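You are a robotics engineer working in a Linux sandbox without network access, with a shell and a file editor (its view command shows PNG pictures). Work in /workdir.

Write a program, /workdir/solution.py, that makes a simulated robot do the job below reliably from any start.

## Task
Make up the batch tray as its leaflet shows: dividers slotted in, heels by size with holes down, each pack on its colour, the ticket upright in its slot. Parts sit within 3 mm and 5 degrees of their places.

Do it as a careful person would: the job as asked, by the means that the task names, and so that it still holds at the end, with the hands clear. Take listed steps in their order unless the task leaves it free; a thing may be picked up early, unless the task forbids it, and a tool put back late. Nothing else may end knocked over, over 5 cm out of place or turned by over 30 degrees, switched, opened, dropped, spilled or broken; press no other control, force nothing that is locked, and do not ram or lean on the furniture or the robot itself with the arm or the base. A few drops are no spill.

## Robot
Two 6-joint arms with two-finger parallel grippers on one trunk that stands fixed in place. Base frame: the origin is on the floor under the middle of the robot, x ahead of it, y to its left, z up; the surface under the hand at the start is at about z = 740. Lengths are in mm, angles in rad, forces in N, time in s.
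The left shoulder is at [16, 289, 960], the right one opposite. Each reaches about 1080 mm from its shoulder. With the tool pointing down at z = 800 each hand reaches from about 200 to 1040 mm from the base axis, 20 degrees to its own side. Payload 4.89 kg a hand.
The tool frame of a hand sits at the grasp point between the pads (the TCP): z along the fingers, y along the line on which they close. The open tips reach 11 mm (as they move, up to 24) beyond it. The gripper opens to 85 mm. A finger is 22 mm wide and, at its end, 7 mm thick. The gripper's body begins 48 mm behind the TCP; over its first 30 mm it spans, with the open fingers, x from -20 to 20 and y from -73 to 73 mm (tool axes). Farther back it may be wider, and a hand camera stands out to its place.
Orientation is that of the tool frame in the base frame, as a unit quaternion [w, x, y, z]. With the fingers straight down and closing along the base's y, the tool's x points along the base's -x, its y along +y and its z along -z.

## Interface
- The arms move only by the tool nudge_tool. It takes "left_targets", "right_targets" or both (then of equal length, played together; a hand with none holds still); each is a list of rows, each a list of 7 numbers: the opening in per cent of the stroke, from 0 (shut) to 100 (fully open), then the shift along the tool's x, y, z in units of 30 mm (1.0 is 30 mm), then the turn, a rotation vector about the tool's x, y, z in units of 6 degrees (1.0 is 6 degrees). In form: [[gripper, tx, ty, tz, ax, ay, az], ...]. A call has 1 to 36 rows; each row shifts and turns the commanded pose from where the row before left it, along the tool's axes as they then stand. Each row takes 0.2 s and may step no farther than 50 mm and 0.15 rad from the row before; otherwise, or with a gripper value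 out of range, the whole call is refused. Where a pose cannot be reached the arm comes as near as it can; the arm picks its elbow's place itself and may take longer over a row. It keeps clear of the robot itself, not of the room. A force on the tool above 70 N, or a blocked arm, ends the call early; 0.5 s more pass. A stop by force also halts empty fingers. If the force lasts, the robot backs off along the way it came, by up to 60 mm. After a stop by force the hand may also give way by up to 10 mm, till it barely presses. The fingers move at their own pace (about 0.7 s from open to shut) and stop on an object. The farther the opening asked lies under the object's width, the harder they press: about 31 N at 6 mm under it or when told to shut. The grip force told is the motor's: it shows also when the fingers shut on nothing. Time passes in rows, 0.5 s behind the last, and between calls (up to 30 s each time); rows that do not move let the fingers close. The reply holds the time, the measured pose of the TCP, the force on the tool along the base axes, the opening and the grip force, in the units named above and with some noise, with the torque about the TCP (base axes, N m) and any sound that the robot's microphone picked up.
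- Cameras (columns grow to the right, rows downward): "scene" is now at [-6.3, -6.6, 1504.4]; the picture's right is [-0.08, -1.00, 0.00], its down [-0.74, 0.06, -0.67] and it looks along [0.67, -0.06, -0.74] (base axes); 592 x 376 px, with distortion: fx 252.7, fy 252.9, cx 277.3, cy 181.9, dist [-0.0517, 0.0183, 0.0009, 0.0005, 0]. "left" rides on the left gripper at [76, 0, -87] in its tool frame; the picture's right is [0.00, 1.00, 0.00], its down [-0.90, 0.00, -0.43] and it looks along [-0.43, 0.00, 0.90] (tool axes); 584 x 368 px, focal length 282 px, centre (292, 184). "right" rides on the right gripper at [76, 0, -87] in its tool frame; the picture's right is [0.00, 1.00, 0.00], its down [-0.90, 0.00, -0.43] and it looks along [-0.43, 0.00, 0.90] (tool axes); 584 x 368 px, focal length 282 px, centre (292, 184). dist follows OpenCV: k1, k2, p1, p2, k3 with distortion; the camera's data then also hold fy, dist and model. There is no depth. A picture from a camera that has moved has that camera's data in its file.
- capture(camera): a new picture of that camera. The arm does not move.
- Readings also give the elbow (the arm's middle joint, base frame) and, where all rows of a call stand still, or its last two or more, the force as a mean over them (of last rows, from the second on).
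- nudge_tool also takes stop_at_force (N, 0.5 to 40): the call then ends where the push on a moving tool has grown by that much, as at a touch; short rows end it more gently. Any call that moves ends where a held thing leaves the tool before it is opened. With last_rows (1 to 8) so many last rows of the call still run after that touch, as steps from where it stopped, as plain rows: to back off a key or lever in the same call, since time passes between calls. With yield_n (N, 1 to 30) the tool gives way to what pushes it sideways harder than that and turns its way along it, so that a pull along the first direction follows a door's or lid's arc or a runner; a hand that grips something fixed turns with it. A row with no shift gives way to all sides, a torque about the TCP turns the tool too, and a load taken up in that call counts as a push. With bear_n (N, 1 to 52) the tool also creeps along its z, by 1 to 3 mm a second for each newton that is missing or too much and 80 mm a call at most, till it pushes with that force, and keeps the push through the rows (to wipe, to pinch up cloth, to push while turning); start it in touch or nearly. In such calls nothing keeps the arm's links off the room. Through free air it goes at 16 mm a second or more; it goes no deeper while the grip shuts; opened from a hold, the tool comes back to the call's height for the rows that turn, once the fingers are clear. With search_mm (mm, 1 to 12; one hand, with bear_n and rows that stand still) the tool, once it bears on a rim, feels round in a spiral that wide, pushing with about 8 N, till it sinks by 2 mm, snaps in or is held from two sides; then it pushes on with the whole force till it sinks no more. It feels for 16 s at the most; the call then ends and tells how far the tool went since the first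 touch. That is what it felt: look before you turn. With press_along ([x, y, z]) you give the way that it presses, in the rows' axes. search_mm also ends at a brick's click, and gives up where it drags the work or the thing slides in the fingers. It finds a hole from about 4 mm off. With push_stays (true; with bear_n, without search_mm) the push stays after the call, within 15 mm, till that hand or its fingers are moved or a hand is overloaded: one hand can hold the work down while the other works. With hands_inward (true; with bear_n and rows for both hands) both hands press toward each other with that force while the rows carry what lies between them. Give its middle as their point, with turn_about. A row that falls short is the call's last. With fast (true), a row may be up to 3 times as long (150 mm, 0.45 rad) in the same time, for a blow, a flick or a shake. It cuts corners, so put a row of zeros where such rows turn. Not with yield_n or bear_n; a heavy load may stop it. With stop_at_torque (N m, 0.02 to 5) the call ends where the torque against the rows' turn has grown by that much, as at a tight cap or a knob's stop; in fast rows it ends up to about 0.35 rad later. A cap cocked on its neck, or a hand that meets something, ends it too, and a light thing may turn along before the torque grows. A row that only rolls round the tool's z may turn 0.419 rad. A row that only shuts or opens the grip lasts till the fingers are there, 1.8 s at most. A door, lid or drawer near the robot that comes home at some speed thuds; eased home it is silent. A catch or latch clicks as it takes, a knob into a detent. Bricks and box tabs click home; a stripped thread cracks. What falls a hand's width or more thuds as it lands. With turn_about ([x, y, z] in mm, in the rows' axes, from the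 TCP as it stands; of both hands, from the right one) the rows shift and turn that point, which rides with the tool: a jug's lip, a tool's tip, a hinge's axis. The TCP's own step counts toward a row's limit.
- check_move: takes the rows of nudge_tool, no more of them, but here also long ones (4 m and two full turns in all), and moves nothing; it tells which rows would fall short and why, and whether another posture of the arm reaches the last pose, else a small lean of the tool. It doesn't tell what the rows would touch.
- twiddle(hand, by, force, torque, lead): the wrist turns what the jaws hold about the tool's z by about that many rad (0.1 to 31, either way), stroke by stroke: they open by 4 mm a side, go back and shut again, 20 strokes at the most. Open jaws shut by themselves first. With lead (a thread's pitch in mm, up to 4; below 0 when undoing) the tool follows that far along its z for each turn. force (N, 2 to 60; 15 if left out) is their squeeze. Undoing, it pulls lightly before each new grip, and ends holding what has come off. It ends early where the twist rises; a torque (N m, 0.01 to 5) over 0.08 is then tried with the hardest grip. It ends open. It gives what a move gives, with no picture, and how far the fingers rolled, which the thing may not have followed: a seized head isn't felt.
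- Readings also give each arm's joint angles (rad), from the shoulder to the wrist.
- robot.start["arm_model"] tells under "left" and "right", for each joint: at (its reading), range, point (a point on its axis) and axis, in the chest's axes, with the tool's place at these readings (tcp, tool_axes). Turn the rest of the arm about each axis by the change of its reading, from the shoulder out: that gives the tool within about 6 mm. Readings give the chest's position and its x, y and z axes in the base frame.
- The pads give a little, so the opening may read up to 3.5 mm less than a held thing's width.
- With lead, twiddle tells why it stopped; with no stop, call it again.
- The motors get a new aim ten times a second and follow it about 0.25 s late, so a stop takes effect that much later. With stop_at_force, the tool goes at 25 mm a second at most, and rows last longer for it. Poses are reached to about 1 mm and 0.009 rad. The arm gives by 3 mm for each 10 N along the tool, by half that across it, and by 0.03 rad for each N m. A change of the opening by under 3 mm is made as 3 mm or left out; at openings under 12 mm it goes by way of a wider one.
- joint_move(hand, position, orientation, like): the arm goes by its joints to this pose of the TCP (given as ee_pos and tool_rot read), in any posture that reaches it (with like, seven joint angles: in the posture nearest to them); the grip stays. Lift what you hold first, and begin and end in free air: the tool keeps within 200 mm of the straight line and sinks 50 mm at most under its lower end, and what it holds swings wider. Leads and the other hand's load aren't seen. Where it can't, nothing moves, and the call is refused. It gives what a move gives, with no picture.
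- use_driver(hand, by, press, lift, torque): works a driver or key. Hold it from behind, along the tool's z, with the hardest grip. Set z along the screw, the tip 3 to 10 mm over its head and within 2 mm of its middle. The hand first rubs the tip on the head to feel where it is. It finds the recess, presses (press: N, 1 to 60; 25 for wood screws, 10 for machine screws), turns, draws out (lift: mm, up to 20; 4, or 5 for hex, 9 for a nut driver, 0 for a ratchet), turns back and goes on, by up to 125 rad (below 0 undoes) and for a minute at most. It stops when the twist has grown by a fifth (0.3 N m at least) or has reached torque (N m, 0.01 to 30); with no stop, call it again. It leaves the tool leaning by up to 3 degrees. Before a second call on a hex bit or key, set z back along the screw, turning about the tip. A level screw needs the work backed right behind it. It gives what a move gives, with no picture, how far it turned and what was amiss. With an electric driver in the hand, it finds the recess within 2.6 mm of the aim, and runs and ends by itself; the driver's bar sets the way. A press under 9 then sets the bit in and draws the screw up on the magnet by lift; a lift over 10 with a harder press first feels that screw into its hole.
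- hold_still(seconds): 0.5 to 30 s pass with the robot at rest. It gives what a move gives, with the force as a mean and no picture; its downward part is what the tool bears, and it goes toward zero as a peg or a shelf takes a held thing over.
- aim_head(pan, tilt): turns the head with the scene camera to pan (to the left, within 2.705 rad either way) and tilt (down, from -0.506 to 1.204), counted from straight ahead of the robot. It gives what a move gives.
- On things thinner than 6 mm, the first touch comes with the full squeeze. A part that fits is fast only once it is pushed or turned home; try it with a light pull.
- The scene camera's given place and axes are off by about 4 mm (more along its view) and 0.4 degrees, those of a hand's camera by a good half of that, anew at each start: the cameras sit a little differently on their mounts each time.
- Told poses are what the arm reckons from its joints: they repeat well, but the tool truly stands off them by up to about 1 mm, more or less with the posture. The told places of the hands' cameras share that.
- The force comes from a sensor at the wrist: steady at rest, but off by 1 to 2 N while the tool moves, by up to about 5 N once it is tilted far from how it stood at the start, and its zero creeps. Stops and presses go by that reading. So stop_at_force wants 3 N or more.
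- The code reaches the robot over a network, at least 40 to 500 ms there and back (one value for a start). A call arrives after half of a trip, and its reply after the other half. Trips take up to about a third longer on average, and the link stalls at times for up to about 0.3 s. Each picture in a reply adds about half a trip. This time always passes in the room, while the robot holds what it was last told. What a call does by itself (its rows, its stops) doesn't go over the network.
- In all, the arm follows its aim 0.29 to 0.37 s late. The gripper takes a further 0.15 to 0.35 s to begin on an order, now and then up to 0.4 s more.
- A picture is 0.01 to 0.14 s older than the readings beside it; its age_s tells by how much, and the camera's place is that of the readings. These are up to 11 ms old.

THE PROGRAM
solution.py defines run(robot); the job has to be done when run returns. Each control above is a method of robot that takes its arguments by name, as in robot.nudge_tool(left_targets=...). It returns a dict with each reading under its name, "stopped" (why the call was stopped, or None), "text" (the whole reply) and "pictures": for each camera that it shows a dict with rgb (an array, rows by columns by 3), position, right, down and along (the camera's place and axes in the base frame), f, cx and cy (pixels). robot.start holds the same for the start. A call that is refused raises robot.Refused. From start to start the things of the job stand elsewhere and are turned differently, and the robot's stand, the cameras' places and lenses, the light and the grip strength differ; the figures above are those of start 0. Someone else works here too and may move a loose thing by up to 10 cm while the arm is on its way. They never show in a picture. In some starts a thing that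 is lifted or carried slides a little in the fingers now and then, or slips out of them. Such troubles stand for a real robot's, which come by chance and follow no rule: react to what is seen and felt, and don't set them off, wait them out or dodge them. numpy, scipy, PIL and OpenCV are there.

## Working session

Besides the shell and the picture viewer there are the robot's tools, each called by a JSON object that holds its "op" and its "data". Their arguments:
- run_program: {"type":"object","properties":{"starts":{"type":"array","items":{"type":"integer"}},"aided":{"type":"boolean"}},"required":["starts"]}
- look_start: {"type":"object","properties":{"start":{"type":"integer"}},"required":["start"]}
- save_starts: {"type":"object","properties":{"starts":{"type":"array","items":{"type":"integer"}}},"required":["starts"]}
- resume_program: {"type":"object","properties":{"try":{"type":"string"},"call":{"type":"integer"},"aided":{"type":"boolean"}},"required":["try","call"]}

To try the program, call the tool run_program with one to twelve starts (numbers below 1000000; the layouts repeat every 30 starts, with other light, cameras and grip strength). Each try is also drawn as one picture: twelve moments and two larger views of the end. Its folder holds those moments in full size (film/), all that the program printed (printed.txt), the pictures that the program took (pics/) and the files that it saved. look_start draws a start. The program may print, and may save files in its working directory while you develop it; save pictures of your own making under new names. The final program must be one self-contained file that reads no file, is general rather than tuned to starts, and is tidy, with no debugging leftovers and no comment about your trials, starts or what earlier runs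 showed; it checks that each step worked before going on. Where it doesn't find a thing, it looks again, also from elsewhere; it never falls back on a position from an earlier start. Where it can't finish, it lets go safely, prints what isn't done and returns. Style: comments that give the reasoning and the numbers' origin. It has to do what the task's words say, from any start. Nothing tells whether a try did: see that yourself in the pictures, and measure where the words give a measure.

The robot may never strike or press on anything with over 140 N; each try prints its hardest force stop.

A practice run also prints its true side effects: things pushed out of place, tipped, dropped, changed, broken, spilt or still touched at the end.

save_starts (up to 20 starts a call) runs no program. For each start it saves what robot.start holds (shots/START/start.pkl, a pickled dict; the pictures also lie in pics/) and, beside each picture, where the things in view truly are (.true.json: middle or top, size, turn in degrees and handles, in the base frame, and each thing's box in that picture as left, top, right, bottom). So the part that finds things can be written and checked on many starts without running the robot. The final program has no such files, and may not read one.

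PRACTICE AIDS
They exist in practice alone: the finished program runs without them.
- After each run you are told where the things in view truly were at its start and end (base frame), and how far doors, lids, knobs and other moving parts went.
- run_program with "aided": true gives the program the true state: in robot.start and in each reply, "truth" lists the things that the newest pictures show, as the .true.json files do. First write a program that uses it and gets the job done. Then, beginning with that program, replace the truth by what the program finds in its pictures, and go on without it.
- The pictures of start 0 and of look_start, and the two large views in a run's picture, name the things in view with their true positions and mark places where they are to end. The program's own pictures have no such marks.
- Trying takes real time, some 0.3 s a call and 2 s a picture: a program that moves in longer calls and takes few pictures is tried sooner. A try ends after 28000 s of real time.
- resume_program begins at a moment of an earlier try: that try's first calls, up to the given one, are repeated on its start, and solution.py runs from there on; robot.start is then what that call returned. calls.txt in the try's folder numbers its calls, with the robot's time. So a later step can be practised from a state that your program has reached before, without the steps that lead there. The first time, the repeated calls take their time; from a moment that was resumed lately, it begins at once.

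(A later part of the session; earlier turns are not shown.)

{"op": "run_program", "data": {"starts": [2117,3000,3001,3002,3003,3004,3005,3006,3007,3008,3009]}}

```text
start 2117: the program ran to its end; ended at 674 s after 283 calls; force stops 0; side effects: none; picture: runs/059_start2117/film.png
truly, at the start (base frame, mm): wooden batch tray middle [673.0, 78.0, 754.0], turned 1.0 degrees; small bare heel middle [639.0, -435.0, 748.0], turned 94.0 degrees; small bare heel middle [876.0, 414.0, 748.0], turned -65.0 degrees; banded pack of grey covers middle [570.0, -260.0, 751.0], turned -19.0 degrees; medium bare heel middle [542.0, 484.0, 749.0], turned 146.0 degrees; medium bare heel middle [693.0, -363.0, 749.0], turned 23.0 degrees; banded pack of white covers middle [905.0, -178.0, 751.0], turned -163.0 degrees; large bare heel middle [865.0, -314.0, 751.0], turned -72.0 degrees; large bare heel middle [669.0, 479.0, 751.0], turned -141.0 degrees; banded pack of red covers middle [705.0, -153.0, 751.0], turned -74.0 degrees; long divider middle [688.0, 341.0, 757.0], turned -2.0 degrees; short divider middle [686.0, 281.0, 757.0], turned -2.0 degrees; long divider middle [687.0, 311.0, 757.0], turned -2.0 degrees; short divider middle [685.0, 251.0, 757.0], turned -2.0 degrees; yellow batch ticket middle [880.0, 140.0, 775.0], turned -90.0 degrees; divider rack middle [687.0, 296.0, 747.0], turned -92.0 degrees
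truly, at the end (base frame, mm): wooden batch tray middle [670.0, 79.0, 754.0], turned 2.0 degrees; small bare heel middle [553.0, -9.0, 754.0], turned 2.0 degrees; small bare heel middle [636.0, -7.0, 754.0], turned 2.0 degrees; banded pack of grey covers middle [755.0, -4.0, 757.0], turned 1.0 degrees; medium bare heel middle [551.0, 70.0, 756.0], turned 3.0 degrees; medium bare heel middle [632.0, 71.0, 756.0], turned 3.0 degrees; banded pack of white covers middle [752.0, 75.0, 757.0], turned 2.0 degrees; large bare heel middle [631.0, 148.0, 757.0], turned 2.0 degrees; large bare heel middle [548.0, 147.0, 757.0], turned 2.0 degrees; banded pack of red covers middle [750.0, 152.0, 757.0], turned 1.0 degrees; long divider middle [669.0, 111.0, 757.0], turned 2.0 degrees; short divider middle [592.0, 70.0, 757.0], turned -88.0 degrees; long divider middle [671.0, 33.0, 757.0], turned 2.0 degrees; short divider middle [674.0, 72.0, 757.0], turned -88.0 degrees; yellow batch ticket middle [749.0, 207.0, 779.0], turned 2.0 degrees; star nut middle [563.0, -650.0, 749.0], turned -90.0 degrees
Trying again, as the fingers did not get hold of the small heel.
The tray is made up, and every part was seen in its place.

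start 3000: the program ran to its end; ended at 655 s after 294 calls; force stops 0; side effects: none; picture: runs/059_start3000/film.png
truly, at the start (base frame, mm): wooden batch tray middle [651.0, -49.0, 754.0], turned -91.0 degrees; small bare heel middle [510.0, -474.0, 748.0], turned -98.0 degrees; small bare heel middle [734.0, 363.0, 748.0], turned 123.0 degrees; banded pack of grey covers middle [558.0, -315.0, 751.0], turned -101.0 degrees; medium bare heel middle [517.0, 378.0, 749.0], turned 51.0 degrees; medium bare heel middle [597.0, -457.0, 749.0], turned 116.0 degrees; banded pack of white covers middle [850.0, -297.0, 751.0], turned -16.0 degrees; large bare heel middle [702.0, -458.0, 751.0], turned 8.0 degrees; large bare heel middle [601.0, 346.0, 751.0], turned 88.0 degrees; banded pack of red covers middle [707.0, -313.0, 751.0], turned -106.0 degrees; long divider middle [690.0, 260.0, 757.0], turned -12.0 degrees; short divider middle [678.0, 201.0, 757.0], turned -12.0 degrees; long divider middle [684.0, 230.0, 757.0], turned -12.0 degrees; short divider middle [671.0, 172.0, 757.0], turned -12.0 degrees; yellow batch ticket middle [825.0, 22.0, 775.0], turned -95.0 degrees; divider rack middle [681.0, 216.0, 747.0], turned -102.0 degrees
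truly, at the end (base frame, mm): wooden batch tray middle [652.0, -48.0, 754.0], turned -90.0 degrees; small bare heel middle [567.0, -11.0, 754.0], turned -90.0 degrees; small bare heel middle [568.0, 73.0, 754.0], turned -90.0 degrees; banded pack of grey covers middle [566.0, -131.0, 757.0], turned -90.0 degrees; medium bare heel middle [646.0, 70.0, 756.0], turned -91.0 degrees; medium bare heel middle [645.0, -12.0, 756.0], turned -91.0 degrees; banded pack of white covers middle [644.0, -130.0, 757.0], turned -90.0 degrees; large bare heel middle [724.0, -13.0, 757.0], turned -89.0 degrees; large bare heel middle [723.0, 69.0, 757.0], turned -93.0 degrees; banded pack of red covers middle [722.0, -131.0, 757.0], turned -91.0 degrees; long divider middle [684.0, -49.0, 757.0], turned -90.0 degrees; short divider middle [646.0, 30.0, 757.0], turned 0.0 degrees; long divider middle [606.0, -48.0, 757.0], turned -90.0 degrees; short divider middle [645.0, -52.0, 757.0], turned 0.0 degrees; yellow batch ticket middle [777.0, -131.0, 779.0], turned 90.0 degrees; address label middle [703.0, 485.0, 815.0], turned -90.0 degrees
The tray is made up, and every part was seen in its place.

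start 3001: the program ran to its end; ended at 630 s after 290 calls; force stops 0; side effects: none; picture: runs/059_start3001/film.png
truly, at the start (base frame, mm): wooden batch tray middle [707.0, -110.0, 754.0], turned -90.0 degrees; small bare heel middle [622.0, -439.0, 748.0], turned 100.0 degrees; small bare heel middle [901.0, 251.0, 748.0], turned 88.0 degrees; banded pack of grey covers middle [532.0, -361.0, 751.0], turned 65.0 degrees; medium bare heel middle [697.0, 421.0, 749.0], turned -81.0 degrees; medium bare heel middle [626.0, -524.0, 749.0], turned 30.0 degrees; banded pack of white covers middle [850.0, -395.0, 751.0], turned 134.0 degrees; large bare heel middle [812.0, -551.0, 751.0], turned 165.0 degrees; large bare heel middle [725.0, 296.0, 751.0], turned -90.0 degrees; banded pack of red covers middle [708.0, -384.0, 751.0], turned -82.0 degrees; long divider middle [681.0, 197.0, 757.0], turned -1.0 degrees; short divider middle [680.0, 137.0, 757.0], turned -1.0 degrees; long divider middle [680.0, 167.0, 757.0], turned -1.0 degrees; short divider middle [679.0, 107.0, 757.0], turned -1.0 degrees; yellow batch ticket middle [894.0, 49.0, 775.0], turned -84.0 degrees; divider rack middle [680.0, 152.0, 747.0], turned -91.0 degrees
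truly, at the end (base frame, mm): wooden batch tray middle [705.0, -107.0, 754.0], turned -90.0 degrees; small bare heel middle [619.0, -71.0, 754.0], turned -90.0 degrees; small bare heel middle [619.0, 12.0, 754.0], turned -89.0 degrees; banded pack of grey covers middle [619.0, -189.0, 757.0], turned -89.0 degrees; medium bare heel middle [697.0, -70.0, 756.0], turned -91.0 degrees; medium bare heel middle [697.0, 12.0, 756.0], turned -88.0 degrees; banded pack of white covers middle [698.0, -189.0, 757.0], turned -89.0 degrees; large bare heel middle [775.0, -68.0, 757.0], turned -89.0 degrees; large bare heel middle [775.0, 11.0, 757.0], turned -89.0 degrees; banded pack of red covers middle [775.0, -188.0, 757.0], turned -90.0 degrees; long divider middle [736.0, -107.0, 757.0], turned -90.0 degrees; short divider middle [697.0, -29.0, 757.0], turned 0.0 degrees; long divider middle [659.0, -107.0, 757.0], turned -90.0 degrees; short divider middle [698.0, -111.0, 757.0], turned 0.0 degrees; yellow batch ticket middle [830.0, -189.0, 779.0], turned -89.0 degrees; address label middle [753.0, 435.0, 815.0], turned -90.0 degrees
Trying again, as the fingers did not get hold of the medium heel.
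The tray is made up, and every part was seen in its place.

start 3002: the program ran to its end; ended at 589 s after 285 calls; force stops 0; side effects: none; picture: runs/059_start3002/film.png
truly, at the start (base frame, mm): wooden batch tray middle [580.0, -2.0, 754.0], turned -94.0 degrees; small bare heel middle [637.0, -486.0, 748.0], turned 179.0 degrees; small bare heel middle [783.0, 368.0, 748.0], turned 154.0 degrees; banded pack of grey covers middle [508.0, -286.0, 751.0], turned -63.0 degrees; medium bare heel middle [454.0, 351.0, 749.0], turned 101.0 degrees; medium bare heel middle [628.0, -416.0, 749.0], turned -2.0 degrees; banded pack of white covers middle [785.0, -286.0, 751.0], turned -70.0 degrees; large bare heel middle [743.0, -417.0, 751.0], turned 40.0 degrees; large bare heel middle [549.0, 380.0, 751.0], turned -78.0 degrees; banded pack of red covers middle [625.0, -297.0, 751.0], turned -84.0 degrees; long divider middle [618.0, 299.0, 757.0], turned -2.0 degrees; short divider middle [617.0, 239.0, 757.0], turned -2.0 degrees; long divider middle [617.0, 269.0, 757.0], turned -2.0 degrees; short divider middle [616.0, 209.0, 757.0], turned -2.0 degrees; yellow batch ticket middle [766.0, 61.0, 775.0], turned -77.0 degrees; divider rack middle [617.0, 254.0, 747.0], turned -92.0 degrees
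truly, at the end (base frame, mm): wooden batch tray middle [579.0, -1.0, 754.0], turned -93.0 degrees; small bare heel middle [497.0, 42.0, 754.0], turned -93.0 degrees; small bare heel middle [501.0, 122.0, 754.0], turned -93.0 degrees; banded pack of grey covers middle [489.0, -78.0, 757.0], turned -93.0 degrees; medium bare heel middle [580.0, 119.0, 756.0], turned -93.0 degrees; medium bare heel middle [574.0, 37.0, 756.0], turned -94.0 degrees; banded pack of white covers middle [567.0, -82.0, 757.0], turned -93.0 degrees; large bare heel middle [652.0, 33.0, 757.0], turned -93.0 degrees; large bare heel middle [657.0, 115.0, 757.0], turned -93.0 degrees; banded pack of red covers middle [646.0, -85.0, 757.0], turned -93.0 degrees; long divider middle [611.0, -3.0, 757.0], turned -93.0 degrees; short divider middle [577.0, 77.0, 757.0], turned -3.0 degrees; long divider middle [534.0, 2.0, 757.0], turned -93.0 degrees; short divider middle [572.0, -4.0, 757.0], turned -4.0 degrees; yellow batch ticket middle [699.0, -89.0, 779.0], turned -93.0 degrees; address label middle [653.0, 535.0, 815.0], turned -90.0 degrees
The tray is made up, and every part was seen in its place.

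start 3003: the program ran to its end; ended at 613 s after 291 calls; force stops 0; side effects: none; picture: runs/059_start3003/film.png
truly, at the start (base frame, mm): wooden batch tray middle [632.0, 52.0, 754.0], turned -90.0 degrees; small bare heel middle [540.0, -433.0, 748.0], turned -35.0 degrees; small bare heel middle [830.0, 427.0, 748.0], turned 67.0 degrees; banded pack of grey covers middle [495.0, -282.0, 751.0], turned 114.0 degrees; medium bare heel middle [520.0, 455.0, 749.0], turned -133.0 degrees; medium bare heel middle [675.0, -427.0, 749.0], turned 66.0 degrees; banded pack of white covers middle [954.0, -183.0, 751.0], turned 70.0 degrees; large bare heel middle [849.0, -282.0, 751.0], turned -2.0 degrees; large bare heel middle [611.0, 480.0, 751.0], turned 83.0 degrees; banded pack of red covers middle [709.0, -253.0, 751.0], turned -82.0 degrees; long divider middle [631.0, 356.0, 757.0], turned -2.0 degrees; short divider middle [629.0, 296.0, 757.0], turned -2.0 degrees; long divider middle [630.0, 326.0, 757.0], turned -2.0 degrees; short divider middle [627.0, 266.0, 757.0], turned -2.0 degrees; yellow batch ticket middle [812.0, 141.0, 775.0], turned -84.0 degrees; divider rack middle [629.0, 311.0, 747.0], turned -92.0 degrees
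truly, at the end (base frame, mm): wooden batch tray middle [632.0, 55.0, 754.0], turned -90.0 degrees; small bare heel middle [546.0, 92.0, 754.0], turned -90.0 degrees; small bare heel middle [546.0, 174.0, 754.0], turned -90.0 degrees; banded pack of grey covers middle [546.0, -27.0, 757.0], turned -90.0 degrees; medium bare heel middle [624.0, 174.0, 756.0], turned -90.0 degrees; medium bare heel middle [625.0, 92.0, 756.0], turned -91.0 degrees; banded pack of white covers middle [624.0, -27.0, 757.0], turned -91.0 degrees; large bare heel middle [702.0, 92.0, 757.0], turned -91.0 degrees; large bare heel middle [703.0, 174.0, 757.0], turned -88.0 degrees; banded pack of red covers middle [703.0, -26.0, 757.0], turned -90.0 degrees; long divider middle [663.0, 55.0, 757.0], turned -90.0 degrees; short divider middle [624.0, 133.0, 757.0], turned 0.0 degrees; long divider middle [586.0, 55.0, 757.0], turned -90.0 degrees; short divider middle [625.0, 51.0, 757.0], turned 0.0 degrees; yellow batch ticket middle [758.0, -27.0, 779.0], turned -90.0 degrees; star nut middle [513.0, -650.0, 749.0], turned -90.0 degrees
Trying again, as the fingers did not get hold of the red pack.
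The tray is made up, and every part was seen in its place.

start 3004: the program ran to its end; ended at 573 s after 248 calls; force stops 0; side effects: none; picture: runs/059_start3004/film.png
truly, at the start (base frame, mm): wooden batch tray middle [657.0, -60.0, 754.0], turned -90.0 degrees; small bare heel middle [555.0, -516.0, 748.0], turned -100.0 degrees; small bare heel middle [849.0, 308.0, 748.0], turned -7.0 degrees; banded pack of grey covers middle [517.0, -400.0, 751.0], turned 105.0 degrees; medium bare heel middle [525.0, 355.0, 749.0], turned 112.0 degrees; medium bare heel middle [633.0, -514.0, 749.0], turned 130.0 degrees; banded pack of white covers middle [806.0, -289.0, 751.0], turned 15.0 degrees; large bare heel middle [743.0, -409.0, 751.0], turned 91.0 degrees; large bare heel middle [657.0, 343.0, 751.0], turned -134.0 degrees; banded pack of red covers middle [643.0, -321.0, 751.0], turned -65.0 degrees; long divider middle [683.0, 256.0, 757.0], turned 3.0 degrees; short divider middle [686.0, 196.0, 757.0], turned 3.0 degrees; long divider middle [685.0, 226.0, 757.0], turned 3.0 degrees; short divider middle [688.0, 166.0, 757.0], turned 3.0 degrees; yellow batch ticket middle [844.0, -52.0, 775.0], turned -59.0 degrees; feed plate middle [610.0, -610.0, 761.0], turned 0.0 degrees
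truly, at the end (base frame, mm): wooden batch tray middle [657.0, -58.0, 754.0], turned -90.0 degrees; small bare heel middle [573.0, -21.0, 754.0], turned -90.0 degrees; small bare heel middle [573.0, 61.0, 754.0], turned -90.0 degrees; banded pack of grey covers middle [571.0, -139.0, 757.0], turned -90.0 degrees; medium bare heel middle [651.0, 62.0, 756.0], turned -92.0 degrees; medium bare heel middle [650.0, -21.0, 756.0], turned -91.0 degrees; banded pack of white covers middle [651.0, -140.0, 757.0], turned -91.0 degrees; large bare heel middle [729.0, -22.0, 757.0], turned -91.0 degrees; large bare heel middle [727.0, 61.0, 757.0], turned -88.0 degrees; banded pack of red covers middle [727.0, -140.0, 757.0], turned -90.0 degrees; long divider middle [689.0, -58.0, 757.0], turned -90.0 degrees; short divider middle [650.0, 21.0, 757.0], turned 0.0 degrees; long divider middle [612.0, -58.0, 757.0], turned -90.0 degrees; short divider middle [650.0, -62.0, 757.0], turned 0.0 degrees; yellow batch ticket middle [782.0, -141.0, 779.0], turned -90.0 degrees; address label middle [703.0, 485.0, 815.0], turned -90.0 degrees
The tray is made up, and every part was seen in its place.

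start 3005: the program ran to its end; ended at 669 s after 296 calls; force stops 0; side effects: none; picture: runs/059_start3005/film.png
truly, at the start (base frame, mm): wooden batch tray middle [648.0, 52.0, 754.0], turned -89.0 degrees; small bare heel middle [544.0, -431.0, 748.0], turned 3.0 degrees; small bare heel middle [835.0, 435.0, 748.0], turned 142.0 degrees; banded pack of grey covers middle [642.0, -288.0, 751.0], turned -84.0 degrees; medium bare heel middle [519.0, 447.0, 749.0], turned 50.0 degrees; medium bare heel middle [640.0, -406.0, 749.0], turned 42.0 degrees; banded pack of white covers middle [771.0, -182.0, 751.0], turned 169.0 degrees; large bare heel middle [757.0, -351.0, 751.0], turned -59.0 degrees; large bare heel middle [659.0, 437.0, 751.0], turned -134.0 degrees; banded pack of red covers middle [877.0, -355.0, 751.0], turned -82.0 degrees; long divider middle [678.0, 350.0, 757.0], turned 5.0 degrees; short divider middle [684.0, 290.0, 757.0], turned 5.0 degrees; long divider middle [681.0, 320.0, 757.0], turned 5.0 degrees; short divider middle [687.0, 260.0, 757.0], turned 5.0 degrees; yellow batch ticket middle [846.0, 163.0, 775.0], turned -94.0 degrees; divider rack middle [682.0, 305.0, 747.0], turned -85.0 degrees
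truly, at the end (base frame, mm): wooden batch tray middle [648.0, 55.0, 754.0], turned -88.0 degrees; small bare heel middle [562.0, 90.0, 754.0], turned -89.0 degrees; small bare heel middle [561.0, 172.0, 754.0], turned -89.0 degrees; banded pack of grey covers middle [564.0, -29.0, 757.0], turned -89.0 degrees; medium bare heel middle [638.0, 173.0, 756.0], turned -88.0 degrees; medium bare heel middle [641.0, 92.0, 756.0], turned -89.0 degrees; banded pack of white covers middle [643.0, -27.0, 757.0], turned -88.0 degrees; large bare heel middle [718.0, 94.0, 757.0], turned -88.0 degrees; large bare heel middle [716.0, 175.0, 757.0], turned -89.0 degrees; banded pack of red covers middle [721.0, -25.0, 757.0], turned -90.0 degrees; long divider middle [680.0, 56.0, 757.0], turned -89.0 degrees; short divider middle [639.0, 132.0, 757.0], turned 1.0 degrees; long divider middle [602.0, 53.0, 757.0], turned -89.0 degrees; short divider middle [641.0, 51.0, 757.0], turned 1.0 degrees; yellow batch ticket middle [775.0, -24.0, 779.0], turned -88.0 degrees; star nut middle [513.0, -650.0, 749.0], turned -90.0 degrees
Trying again, as the fingers did not get hold of the large heel.
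The tray is made up, and every part was seen in its place.

start 3006: the program ran to its end; ended at 657 s after 285 calls; force stops 0; side effects: none; picture: runs/059_start3006/film.png
truly, at the start (base frame, mm): wooden batch tray middle [782.0, -2.0, 754.0], turned -86.0 degrees; small bare heel middle [654.0, -310.0, 748.0], turned -157.0 degrees; small bare heel middle [914.0, 420.0, 748.0], turned 156.0 degrees; banded pack of grey covers middle [729.0, -289.0, 751.0], turned 95.0 degrees; medium bare heel middle [701.0, 416.0, 749.0], turned 91.0 degrees; medium bare heel middle [684.0, -437.0, 749.0], turned 26.0 degrees; banded pack of white covers middle [956.0, -289.0, 751.0], turned 145.0 degrees; large bare heel middle [971.0, -418.0, 751.0], turned -55.0 degrees; large bare heel middle [814.0, 406.0, 751.0], turned -66.0 degrees; banded pack of red covers middle [830.0, -285.0, 751.0], turned -77.0 degrees; long divider middle [828.0, 306.0, 757.0], turned -1.0 degrees; short divider middle [827.0, 246.0, 757.0], turned -1.0 degrees; long divider middle [828.0, 276.0, 757.0], turned -1.0 degrees; short divider middle [826.0, 216.0, 757.0], turned -1.0 degrees; yellow batch ticket middle [975.0, 52.0, 775.0], turned -110.0 degrees; feed plate middle [760.0, -560.0, 761.0], turned 0.0 degrees
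truly, at the end (base frame, mm): wooden batch tray middle [783.0, -1.0, 754.0], turned -86.0 degrees; small bare heel middle [695.0, 31.0, 754.0], turned -86.0 degrees; small bare heel middle [690.0, 113.0, 754.0], turned -85.0 degrees; banded pack of grey covers middle [702.0, -88.0, 757.0], turned -85.0 degrees; medium bare heel middle [767.0, 119.0, 756.0], turned -89.0 degrees; medium bare heel middle [773.0, 36.0, 756.0], turned -85.0 degrees; banded pack of white covers middle [781.0, -82.0, 757.0], turned -85.0 degrees; large bare heel middle [851.0, 41.0, 757.0], turned -88.0 degrees; large bare heel middle [844.0, 122.0, 757.0], turned -85.0 degrees; banded pack of red covers middle [858.0, -79.0, 757.0], turned -86.0 degrees; long divider middle [815.0, 1.0, 757.0], turned -86.0 degrees; short divider middle [770.0, 76.0, 757.0], turned 4.0 degrees; long divider middle [736.0, -4.0, 757.0], turned -86.0 degrees; short divider middle [776.0, -5.0, 757.0], turned 4.0 degrees; yellow batch ticket middle [913.0, -74.0, 779.0], turned -86.0 degrees; star nut middle [663.0, -700.0, 749.0], turned -90.0 degrees
The tray is made up, and every part was seen in its place.

start 3007: the program ran to its end; ended at 591 s after 265 calls; force stops 0; side effects: none; picture: runs/059_start3007/film.png
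truly, at the start (base frame, mm): wooden batch tray middle [590.0, -23.0, 754.0], turned -89.0 degrees; small bare heel middle [522.0, -466.0, 748.0], turned -124.0 degrees; small bare heel middle [726.0, 365.0, 748.0], turned -138.0 degrees; banded pack of grey covers middle [697.0, -269.0, 751.0], turned -7.0 degrees; medium bare heel middle [526.0, 392.0, 749.0], turned 55.0 degrees; medium bare heel middle [655.0, -391.0, 749.0], turned 89.0 degrees; banded pack of white covers middle [839.0, -344.0, 751.0], turned -102.0 degrees; large bare heel middle [746.0, -414.0, 751.0], turned 96.0 degrees; large bare heel middle [632.0, 410.0, 751.0], turned -5.0 degrees; banded pack of red covers middle [538.0, -281.0, 751.0], turned -175.0 degrees; long divider middle [624.0, 294.0, 757.0], turned -3.0 degrees; short divider middle [620.0, 234.0, 757.0], turned -3.0 degrees; long divider middle [622.0, 264.0, 757.0], turned -3.0 degrees; short divider middle [619.0, 204.0, 757.0], turned -3.0 degrees; yellow batch ticket middle [767.0, 116.0, 775.0], turned -77.0 degrees; divider rack middle [621.0, 249.0, 747.0], turned -93.0 degrees
truly, at the end (base frame, mm): wooden batch tray middle [589.0, -21.0, 754.0], turned -89.0 degrees; small bare heel middle [502.0, 14.0, 754.0], turned -88.0 degrees; small bare heel middle [501.0, 97.0, 754.0], turned -89.0 degrees; banded pack of grey covers middle [505.0, -105.0, 757.0], turned -88.0 degrees; medium bare heel middle [578.0, 97.0, 756.0], turned -89.0 degrees; medium bare heel middle [580.0, 16.0, 756.0], turned -91.0 degrees; banded pack of white covers middle [584.0, -103.0, 757.0], turned -89.0 degrees; large bare heel middle [655.0, 100.0, 757.0], turned -88.0 degrees; large bare heel middle [659.0, 17.0, 757.0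], turned -89.0 degrees; banded pack of red covers middle [661.0, -101.0, 757.0], turned -89.0 degrees; long divider middle [621.0, -20.0, 757.0], turned -89.0 degrees; short divider middle [580.0, 57.0, 757.0], turned 1.0 degrees; long divider middle [542.0, -22.0, 757.0], turned -89.0 degrees; short divider middle [582.0, -26.0, 757.0], turned 1.0 degrees; yellow batch ticket middle [715.0, -100.0, 779.0], turned -89.0 degrees; address label middle [653.0, 535.0, 815.0], turned -90.0 degrees
The tray is made up, and every part was seen in its place.

start 3008: the program ran to its end; ended at 599 s after 277 calls; force stops 0; side effects: none; picture: runs/059_start3008/film.png
truly, at the start (base frame, mm): wooden batch tray middle [743.0, 56.0, 754.0], turned -87.0 degrees; small bare heel middle [620.0, -400.0, 748.0], turned -51.0 degrees; small bare heel middle [1016.0, 476.0, 748.0], turned -95.0 degrees; banded pack of grey covers middle [630.0, -228.0, 751.0], turned 9.0 degrees; medium bare heel middle [619.0, 509.0, 749.0], turned -33.0 degrees; medium bare heel middle [725.0, -365.0, 749.0], turned -80.0 degrees; banded pack of white covers middle [877.0, -210.0, 751.0], turned -32.0 degrees; large bare heel middle [822.0, -375.0, 751.0], turned 76.0 degrees; large bare heel middle [781.0, 434.0, 751.0], turned -84.0 degrees; banded pack of red covers middle [750.0, -232.0, 751.0], turned -86.0 degrees; long divider middle [749.0, 352.0, 757.0], turned 1.0 degrees; short divider middle [750.0, 292.0, 757.0], turned 1.0 degrees; long divider middle [749.0, 322.0, 757.0], turned 1.0 degrees; short divider middle [751.0, 262.0, 757.0], turned 1.0 degrees; yellow batch ticket middle [928.0, 36.0, 775.0], turned -96.0 degrees; feed plate middle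 [710.0, -510.0, 761.0], turned 0.0 degrees
truly, at the end (base frame, mm): wooden batch tray middle [741.0, 59.0, 754.0], turned -86.0 degrees; small bare heel middle [655.0, 91.0, 754.0], turned -87.0 degrees; small bare heel middle [648.0, 171.0, 754.0], turned -86.0 degrees; banded pack of grey covers middle [661.0, -29.0, 757.0], turned -86.0 degrees; medium bare heel middle [726.0, 178.0, 756.0], turned -87.0 degrees; medium bare heel middle [733.0, 96.0, 756.0], turned -87.0 degrees; banded pack of white covers middle [739.0, -24.0, 757.0], turned -86.0 degrees; large bare heel middle [810.0, 101.0, 757.0], turned -87.0 degrees; large bare heel middle [805.0, 181.0, 757.0], turned -85.0 degrees; banded pack of red covers middle [817.0, -18.0, 757.0], turned -87.0 degrees; long divider middle [773.0, 61.0, 757.0], turned -86.0 degrees; short divider middle [729.0, 136.0, 757.0], turned 4.0 degrees; long divider middle [696.0, 56.0, 757.0], turned -86.0 degrees; short divider middle [735.0, 54.0, 757.0], turned 4.0 degrees; yellow batch ticket middle [872.0, -15.0, 779.0], turned -86.0 degrees; star nut middle [613.0, -650.0, 749.0], turned -90.0 degrees
Trying again, as the fingers did not get hold of the grey pack.
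The tray is made up, and every part was seen in its place.

start 3009: the program ran to its end; ended at 623 s after 292 calls; force stops 0; side effects: none; picture: runs/059_start3009/film.png
truly, at the start (base frame, mm): wooden batch tray middle [757.0, 40.0, 754.0], turned -90.0 degrees; small bare heel middle [664.0, -380.0, 748.0], turned -4.0 degrees; small bare heel middle [905.0, 465.0, 748.0], turned -172.0 degrees; banded pack of grey covers middle [582.0, 93.0, 751.0], turned -88.0 degrees; medium bare heel middle [663.0, 529.0, 749.0], turned 180.0 degrees; medium bare heel middle [856.0, -337.0, 749.0], turned 87.0 degrees; banded pack of white covers middle [988.0, -287.0, 751.0], turned -166.0 degrees; large bare heel middle [783.0, -339.0, 751.0], turned 101.0 degrees; large bare heel middle [670.0, 353.0, 751.0], turned -6.0 degrees; banded pack of red covers middle [786.0, -214.0, 751.0], turned 7.0 degrees; long divider middle [880.0, 353.0, 757.0], turned -6.0 degrees; short divider middle [874.0, 293.0, 757.0], turned -6.0 degrees; long divider middle [877.0, 323.0, 757.0], turned -6.0 degrees; short divider middle [871.0, 264.0, 757.0], turned -6.0 degrees; yellow batch ticket middle [954.0, 37.0, 775.0], turned -92.0 degrees; divider rack middle [876.0, 308.0, 747.0], turned -96.0 degrees
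truly, at the end (base frame, mm): wooden batch tray middle [758.0, 40.0, 754.0], turned -90.0 degrees; small bare heel middle [672.0, 76.0, 754.0], turned -90.0 degrees; small bare heel middle [673.0, 158.0, 754.0], turned -90.0 degrees; banded pack of grey covers middle [672.0, -43.0, 757.0], turned -90.0 degrees; medium bare heel middle [750.0, 158.0, 756.0], turned -89.0 degrees; medium bare heel middle [751.0, 76.0, 756.0], turned -90.0 degrees; banded pack of white covers middle [750.0, -42.0, 757.0], turned -89.0 degrees; large bare heel middle [829.0, 76.0, 757.0], turned -90.0 degrees; large bare heel middle [828.0, 159.0, 757.0], turned -89.0 degrees; banded pack of red covers middle [828.0, -42.0, 757.0], turned -89.0 degrees; long divider middle [789.0, 40.0, 757.0], turned -90.0 degrees; short divider middle [750.0, 117.0, 757.0], turned 0.0 degrees; long divider middle [712.0, 39.0, 757.0], turned -90.0 degrees; short divider middle [751.0, 35.0, 757.0], turned 0.0 degrees; yellow batch ticket middle [883.0, -42.0, 779.0], turned -90.0 degrees; star nut middle [613.0, -650.0, 749.0], turned -90.0 degrees
The tray is made up, and every part was seen in its place.
```

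```bash
cd /workdir && cat dev/score.py && cat > /tmp/s59.txt <<'E'
2117 670 79 2, 553 -9 2, 636 -7 2, 755 -4 1, 551 70 3, 632 71 3, 752 75 2, 631 148 2, 548 147 2, 750 152 1, 669 111 2, 592 70 -88, 671 33 2, 674 72 -88, 749 207 2
3000 652 -48 -90, 567 -11 -90, 568 73 -90, 566 -131 -90, 646 70 -91, 645 -12 -91, 644 -130 -90, 724 -13 -89, 723 69 -93, 722 -131 -91, 684 -49 -90, 646 30 0, 606 -48 -90, 645 -52 0, 777 -131 90
3001 705 -107 -90, 619 -71 -90, 619 12 -89, 619 -189 -89, 697 -70 -91, 697 12 -88, 698 -189 -89, 775 -68 -89, 775 11 -89, 775 -188 -90, 736 -107 -90, 697 -29 0, 659 -107 -90, 698 -111 0, 830 -189 -89
3002 579 -1 -93, 497 42 -93, 501 122 -93, 489 -78 -93, 580 119 -93, 574 37 -94, 567 -82 -93, 652 33 -93, 657 115 -93, 646 -85 -93, 611 -3 -93, 577 77 -3, 534 2 -93, 572 -4 -4, 699 -89 -93
3003 632 55 -90, 546 92 -90, 546 174 -90, 546 -27 -90, 624 174 -90, 625 92 -91, 624 -27 -91, 702 92 -91, 703 174 -88, 703 -26 -90, 663 55 -90, 624 133 0, 586 55 -90, 625 51 0, 758 -27 -90
3004 657 -58 -90, 573 -21 -90, 573 61 -90, 571 -139 -90, 651 62 -92, 650 -21 -91, 651 -140 -91, 729 -22 -91, 727 61 -88, 727 -140 -90, 689 -58 -90, 650 21 0, 612 -58 -90, 650 -62 0, 782 -141 -90
3005 648 55 -88, 562 90 -89, 561 172 -89, 564 -29 -89, 638 173 -88, 641 92 -89, 643 -27 -88, 718 94 -88, 716 175 -89, 721 -25 -90, 680 56 -89, 639 132 1, 602 53 -89, 641 51 1, 775 -24 -88
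3006 783 -1 -86, 695 31 -86, 690 113 -85, 702 -88 -85, 767 119 -89, 773 36 -85, 781 -82 -85, 851 41 -88, 844 122 -85, 858 -79 -86, 815 1 -86, 770 76 4, 736 -4 -86, 776 -5 4, 913 -74 -86
3007 589 -21 -89, 502 14 -88, 501 97 -89, 505 -105 -88, 578 97 -89, 580 16 -91, 584 -103 -89, 655 100 -88, 659 17 -89, 661 -101 -89, 621 -20 -89, 580 57 1, 542 -22 -89, 582 -26 1, 715 -100 -89
3008 741 59 -86, 655 91 -87, 648 171 -86, 661 -29 -86, 726 178 -87, 733 96 -87, 739 -24 -86, 810 101 -87, 805 181 -85, 817 -18 -87, 773 61 -86, 729 136 4, 696 56 -86, 735 54 4, 872 -15 -86
3009 758 40 -90, 672 76 -90, 673 158 -90, 672 -43 -90, 750 158 -89, 751 76 -90, 750 -42 -89, 829 76 -90, 828 159 -89, 828 -42 -89, 789 40 -90, 750 117 0, 712 39 -90, 751 35 0, 883 -42 -90
E
python3 dev/score.py /tmp/s59.txt
```

```text
import sys,numpy as np
# rows: start, then x y yaw of: tray s s grey m m white l l red L S L S ticket
P={'s':[(-119,-78),(-37,-78)],'m':[(-119,0),(-37,0)],'l':[(-119,78),(-37,78)],'grey':[(82,-78)],'white':[(82,0)],'red':[(82,78)],'L':[(0,39),(0,-39)],'S':[(-78,0),(4,0)],'T':[(82,132)]}
K='s s grey m m white l l red L S L S T'.split()
for line in open(sys.argv[1]):
    a=np.array(line.replace(',',' ').split(),float)
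    if not len(a): continue
    st=int(a[0]); a=a[1:].reshape(-1,3); assert len(a)==15,(st,len(a))
    def errs(dy):
        t=np.radians(a[0,2]+dy); R=np.array([[np.cos(t),np.sin(t)],[-np.sin(t),np.cos(t)]]); out=[]
        for k,p in zip(K,a[1:]):
            q=R@(p[:2]-a[0,:2])+[0,7]; e=min((q-np.array(g) for g in P[k]),key=np.linalg.norm)
            d=p[2]-a[0,2]-dy-(90 if k=='S' else 0); m=180 if k in'LST' else 360
            out.append((*e,(d+m/2)%m-m/2))
        return np.array(out)
    dy=min(np.linspace(-.5,.5,21),key=lambda d:(errs(d)[:,:2]**2).sum())
    s=f'{st}'
    for d in (0,dy):
        e=errs(d); n=np.linalg.norm(e[:,:2],axis=1); s+=f' | yaw{d:+.2f}: worst {n.max():.1f} mm ({K[n.argmax()]}) {np.abs(e[:,2]).max():.1f} deg'
    print(s, np.round(n,1))
    ALL=globals().setdefault('ALL',[]); ALL.append(e)
A=np.array(ALL)
for i,k in enumerate(K): print(f'{k:6}','mean',A[:,i].mean(0).round(2),'sd',A[:,i].std(0).round(2))
if len(sys.argv)>2:
    for k in ('red','grey','white'): print(k,[tuple(float(v) for v in r.round(1)) for r in A[:,K.index(k)]])
2117 | yaw+0.00: worst 2.2 mm (m) 1.0 deg | yaw-0.45: worst 1.2 mm (m) 1.4 deg [0.4 0.7 0.8 1.2 1.2 0.8 1.  1.1 0.2 0.1 0.2 0.2 0.2 0.9]
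3000 | yaw+0.00: worst 2.2 mm (s) 3.0 deg | yaw-0.50: worst 1.8 mm (grey) 2.5 deg [0.8 1.3 1.8 1.1 1.1 0.3 1.5 1.7 0.5 0.7 0.3 0.4 0.1 0.7]
3001 | yaw+0.00: worst 2.2 mm (l) 2.0 deg | yaw+0.25: worst 1.9 mm (l) 1.8 deg [1.  0.6 1.4 0.8 0.5 0.4 1.9 1.4 1.5 1.  0.7 0.2 0.  0.7]
3002 | yaw+0.00: worst 1.9 mm (m) 1.0 deg | yaw-0.25: worst 2.0 mm (red) 0.8 deg [1.5 0.6 0.5 1.5 0.7 0.6 1.1 1.3 2.  0.2 0.6 1.  0.6 1. ]
3003 | yaw+0.00: worst 1.0 mm (white) 2.0 deg | yaw+0.15: worst 1.2 mm (grey) 1.8 deg [0.9 0.7 1.2 0.7 0.1 1.2 0.9 0.4 0.8 1.  0.8 0.1 0.  0.9]
3004 | yaw+0.00: worst 1.4 mm (m) 2.0 deg | yaw-0.25: worst 1.6 mm (l) 2.2 deg [0.9 0.6 0.9 1.1 0.2 1.4 1.1 1.6 0.7 0.1 1.  1.  0.  0.6]
3005 | yaw+0.00: worst 2.3 mm (s) 2.0 deg | yaw-0.50: worst 1.2 mm (grey) 1.5 deg [0.2 1.1 1.2 0.8 1.  0.2 0.2 0.8 0.2 0.2 0.8 0.8 0.2 0.3]
3006 | yaw+0.00: worst 2.1 mm (grey) 3.0 deg | yaw-0.20: worst 2.1 mm (m) 2.8 deg [1.  0.9 1.7 2.1 0.8 1.4 0.5 2.  1.6 0.1 0.9 1.1 0.5 0.6]
3007 | yaw+0.00: worst 3.0 mm (l) 2.0 deg | yaw+0.45: worst 2.0 mm (l) 2.4 deg [1.1 1.2 1.1 1.3 1.1 0.2 2.  0.8 1.1 0.2 0.2 1.  0.8 1.1]
3008 | yaw+0.00: worst 2.2 mm (l) 1.0 deg | yaw-0.35: worst 1.5 mm (s) 1.3 deg [1.3 1.5 0.9 0.8 1.4 0.8 0.7 1.5 0.3 0.1 0.4 0.9 0.9 1. ]
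3009 | yaw+0.00: worst 1.4 mm (grey) 1.0 deg | yaw+0.15: worst 1.4 mm (grey) 0.8 deg [1.2 0.8 1.4 1.2 1.  1.2 1.2 0.7 1.2 1.  1.3 0.9 1.  0.4]
s      mean [-0.09 -0.17  0.05] sd [0.62 0.77 0.39]
s      mean [-0.04 -0.01  0.23] sd [0.82 0.5  0.49]
grey   mean [ 0.16 -0.89  0.23] sd [0.7  0.45 0.51]
m      mean [-0.09 -0.15 -0.41] sd [0.89 0.78 1.15]
m      mean [-0.11 -0.01 -0.23] sd [0.63 0.65 1.18]
white  mean [-0.14 -0.2   0.23] sd [0.46 0.71 0.68]
l      mean [-0.08 -0.27 -0.05] sd [0.87 0.81 0.91]
l      mean [ 0.33 -0.37  0.5 ] sd [0.88 0.81 1.25]
red    mean [-0.28 -0.53 -0.23] sd [0.68 0.61 0.59]
L      mean [ 0.07 -0.25  0.05] sd [0.24 0.46 0.34]
S      mean [ 0.12 -0.23  0.05] sd [0.5  0.47 0.34]
L      mean [0.1  0.06 0.05] sd [0.41 0.66 0.34]
S      mean [ 0.09  0.03 -0.05] sd [0.48 0.23 0.4 ]
T      mean [0.1  0.15 0.23] sd [0.44 0.61 0.33]
```

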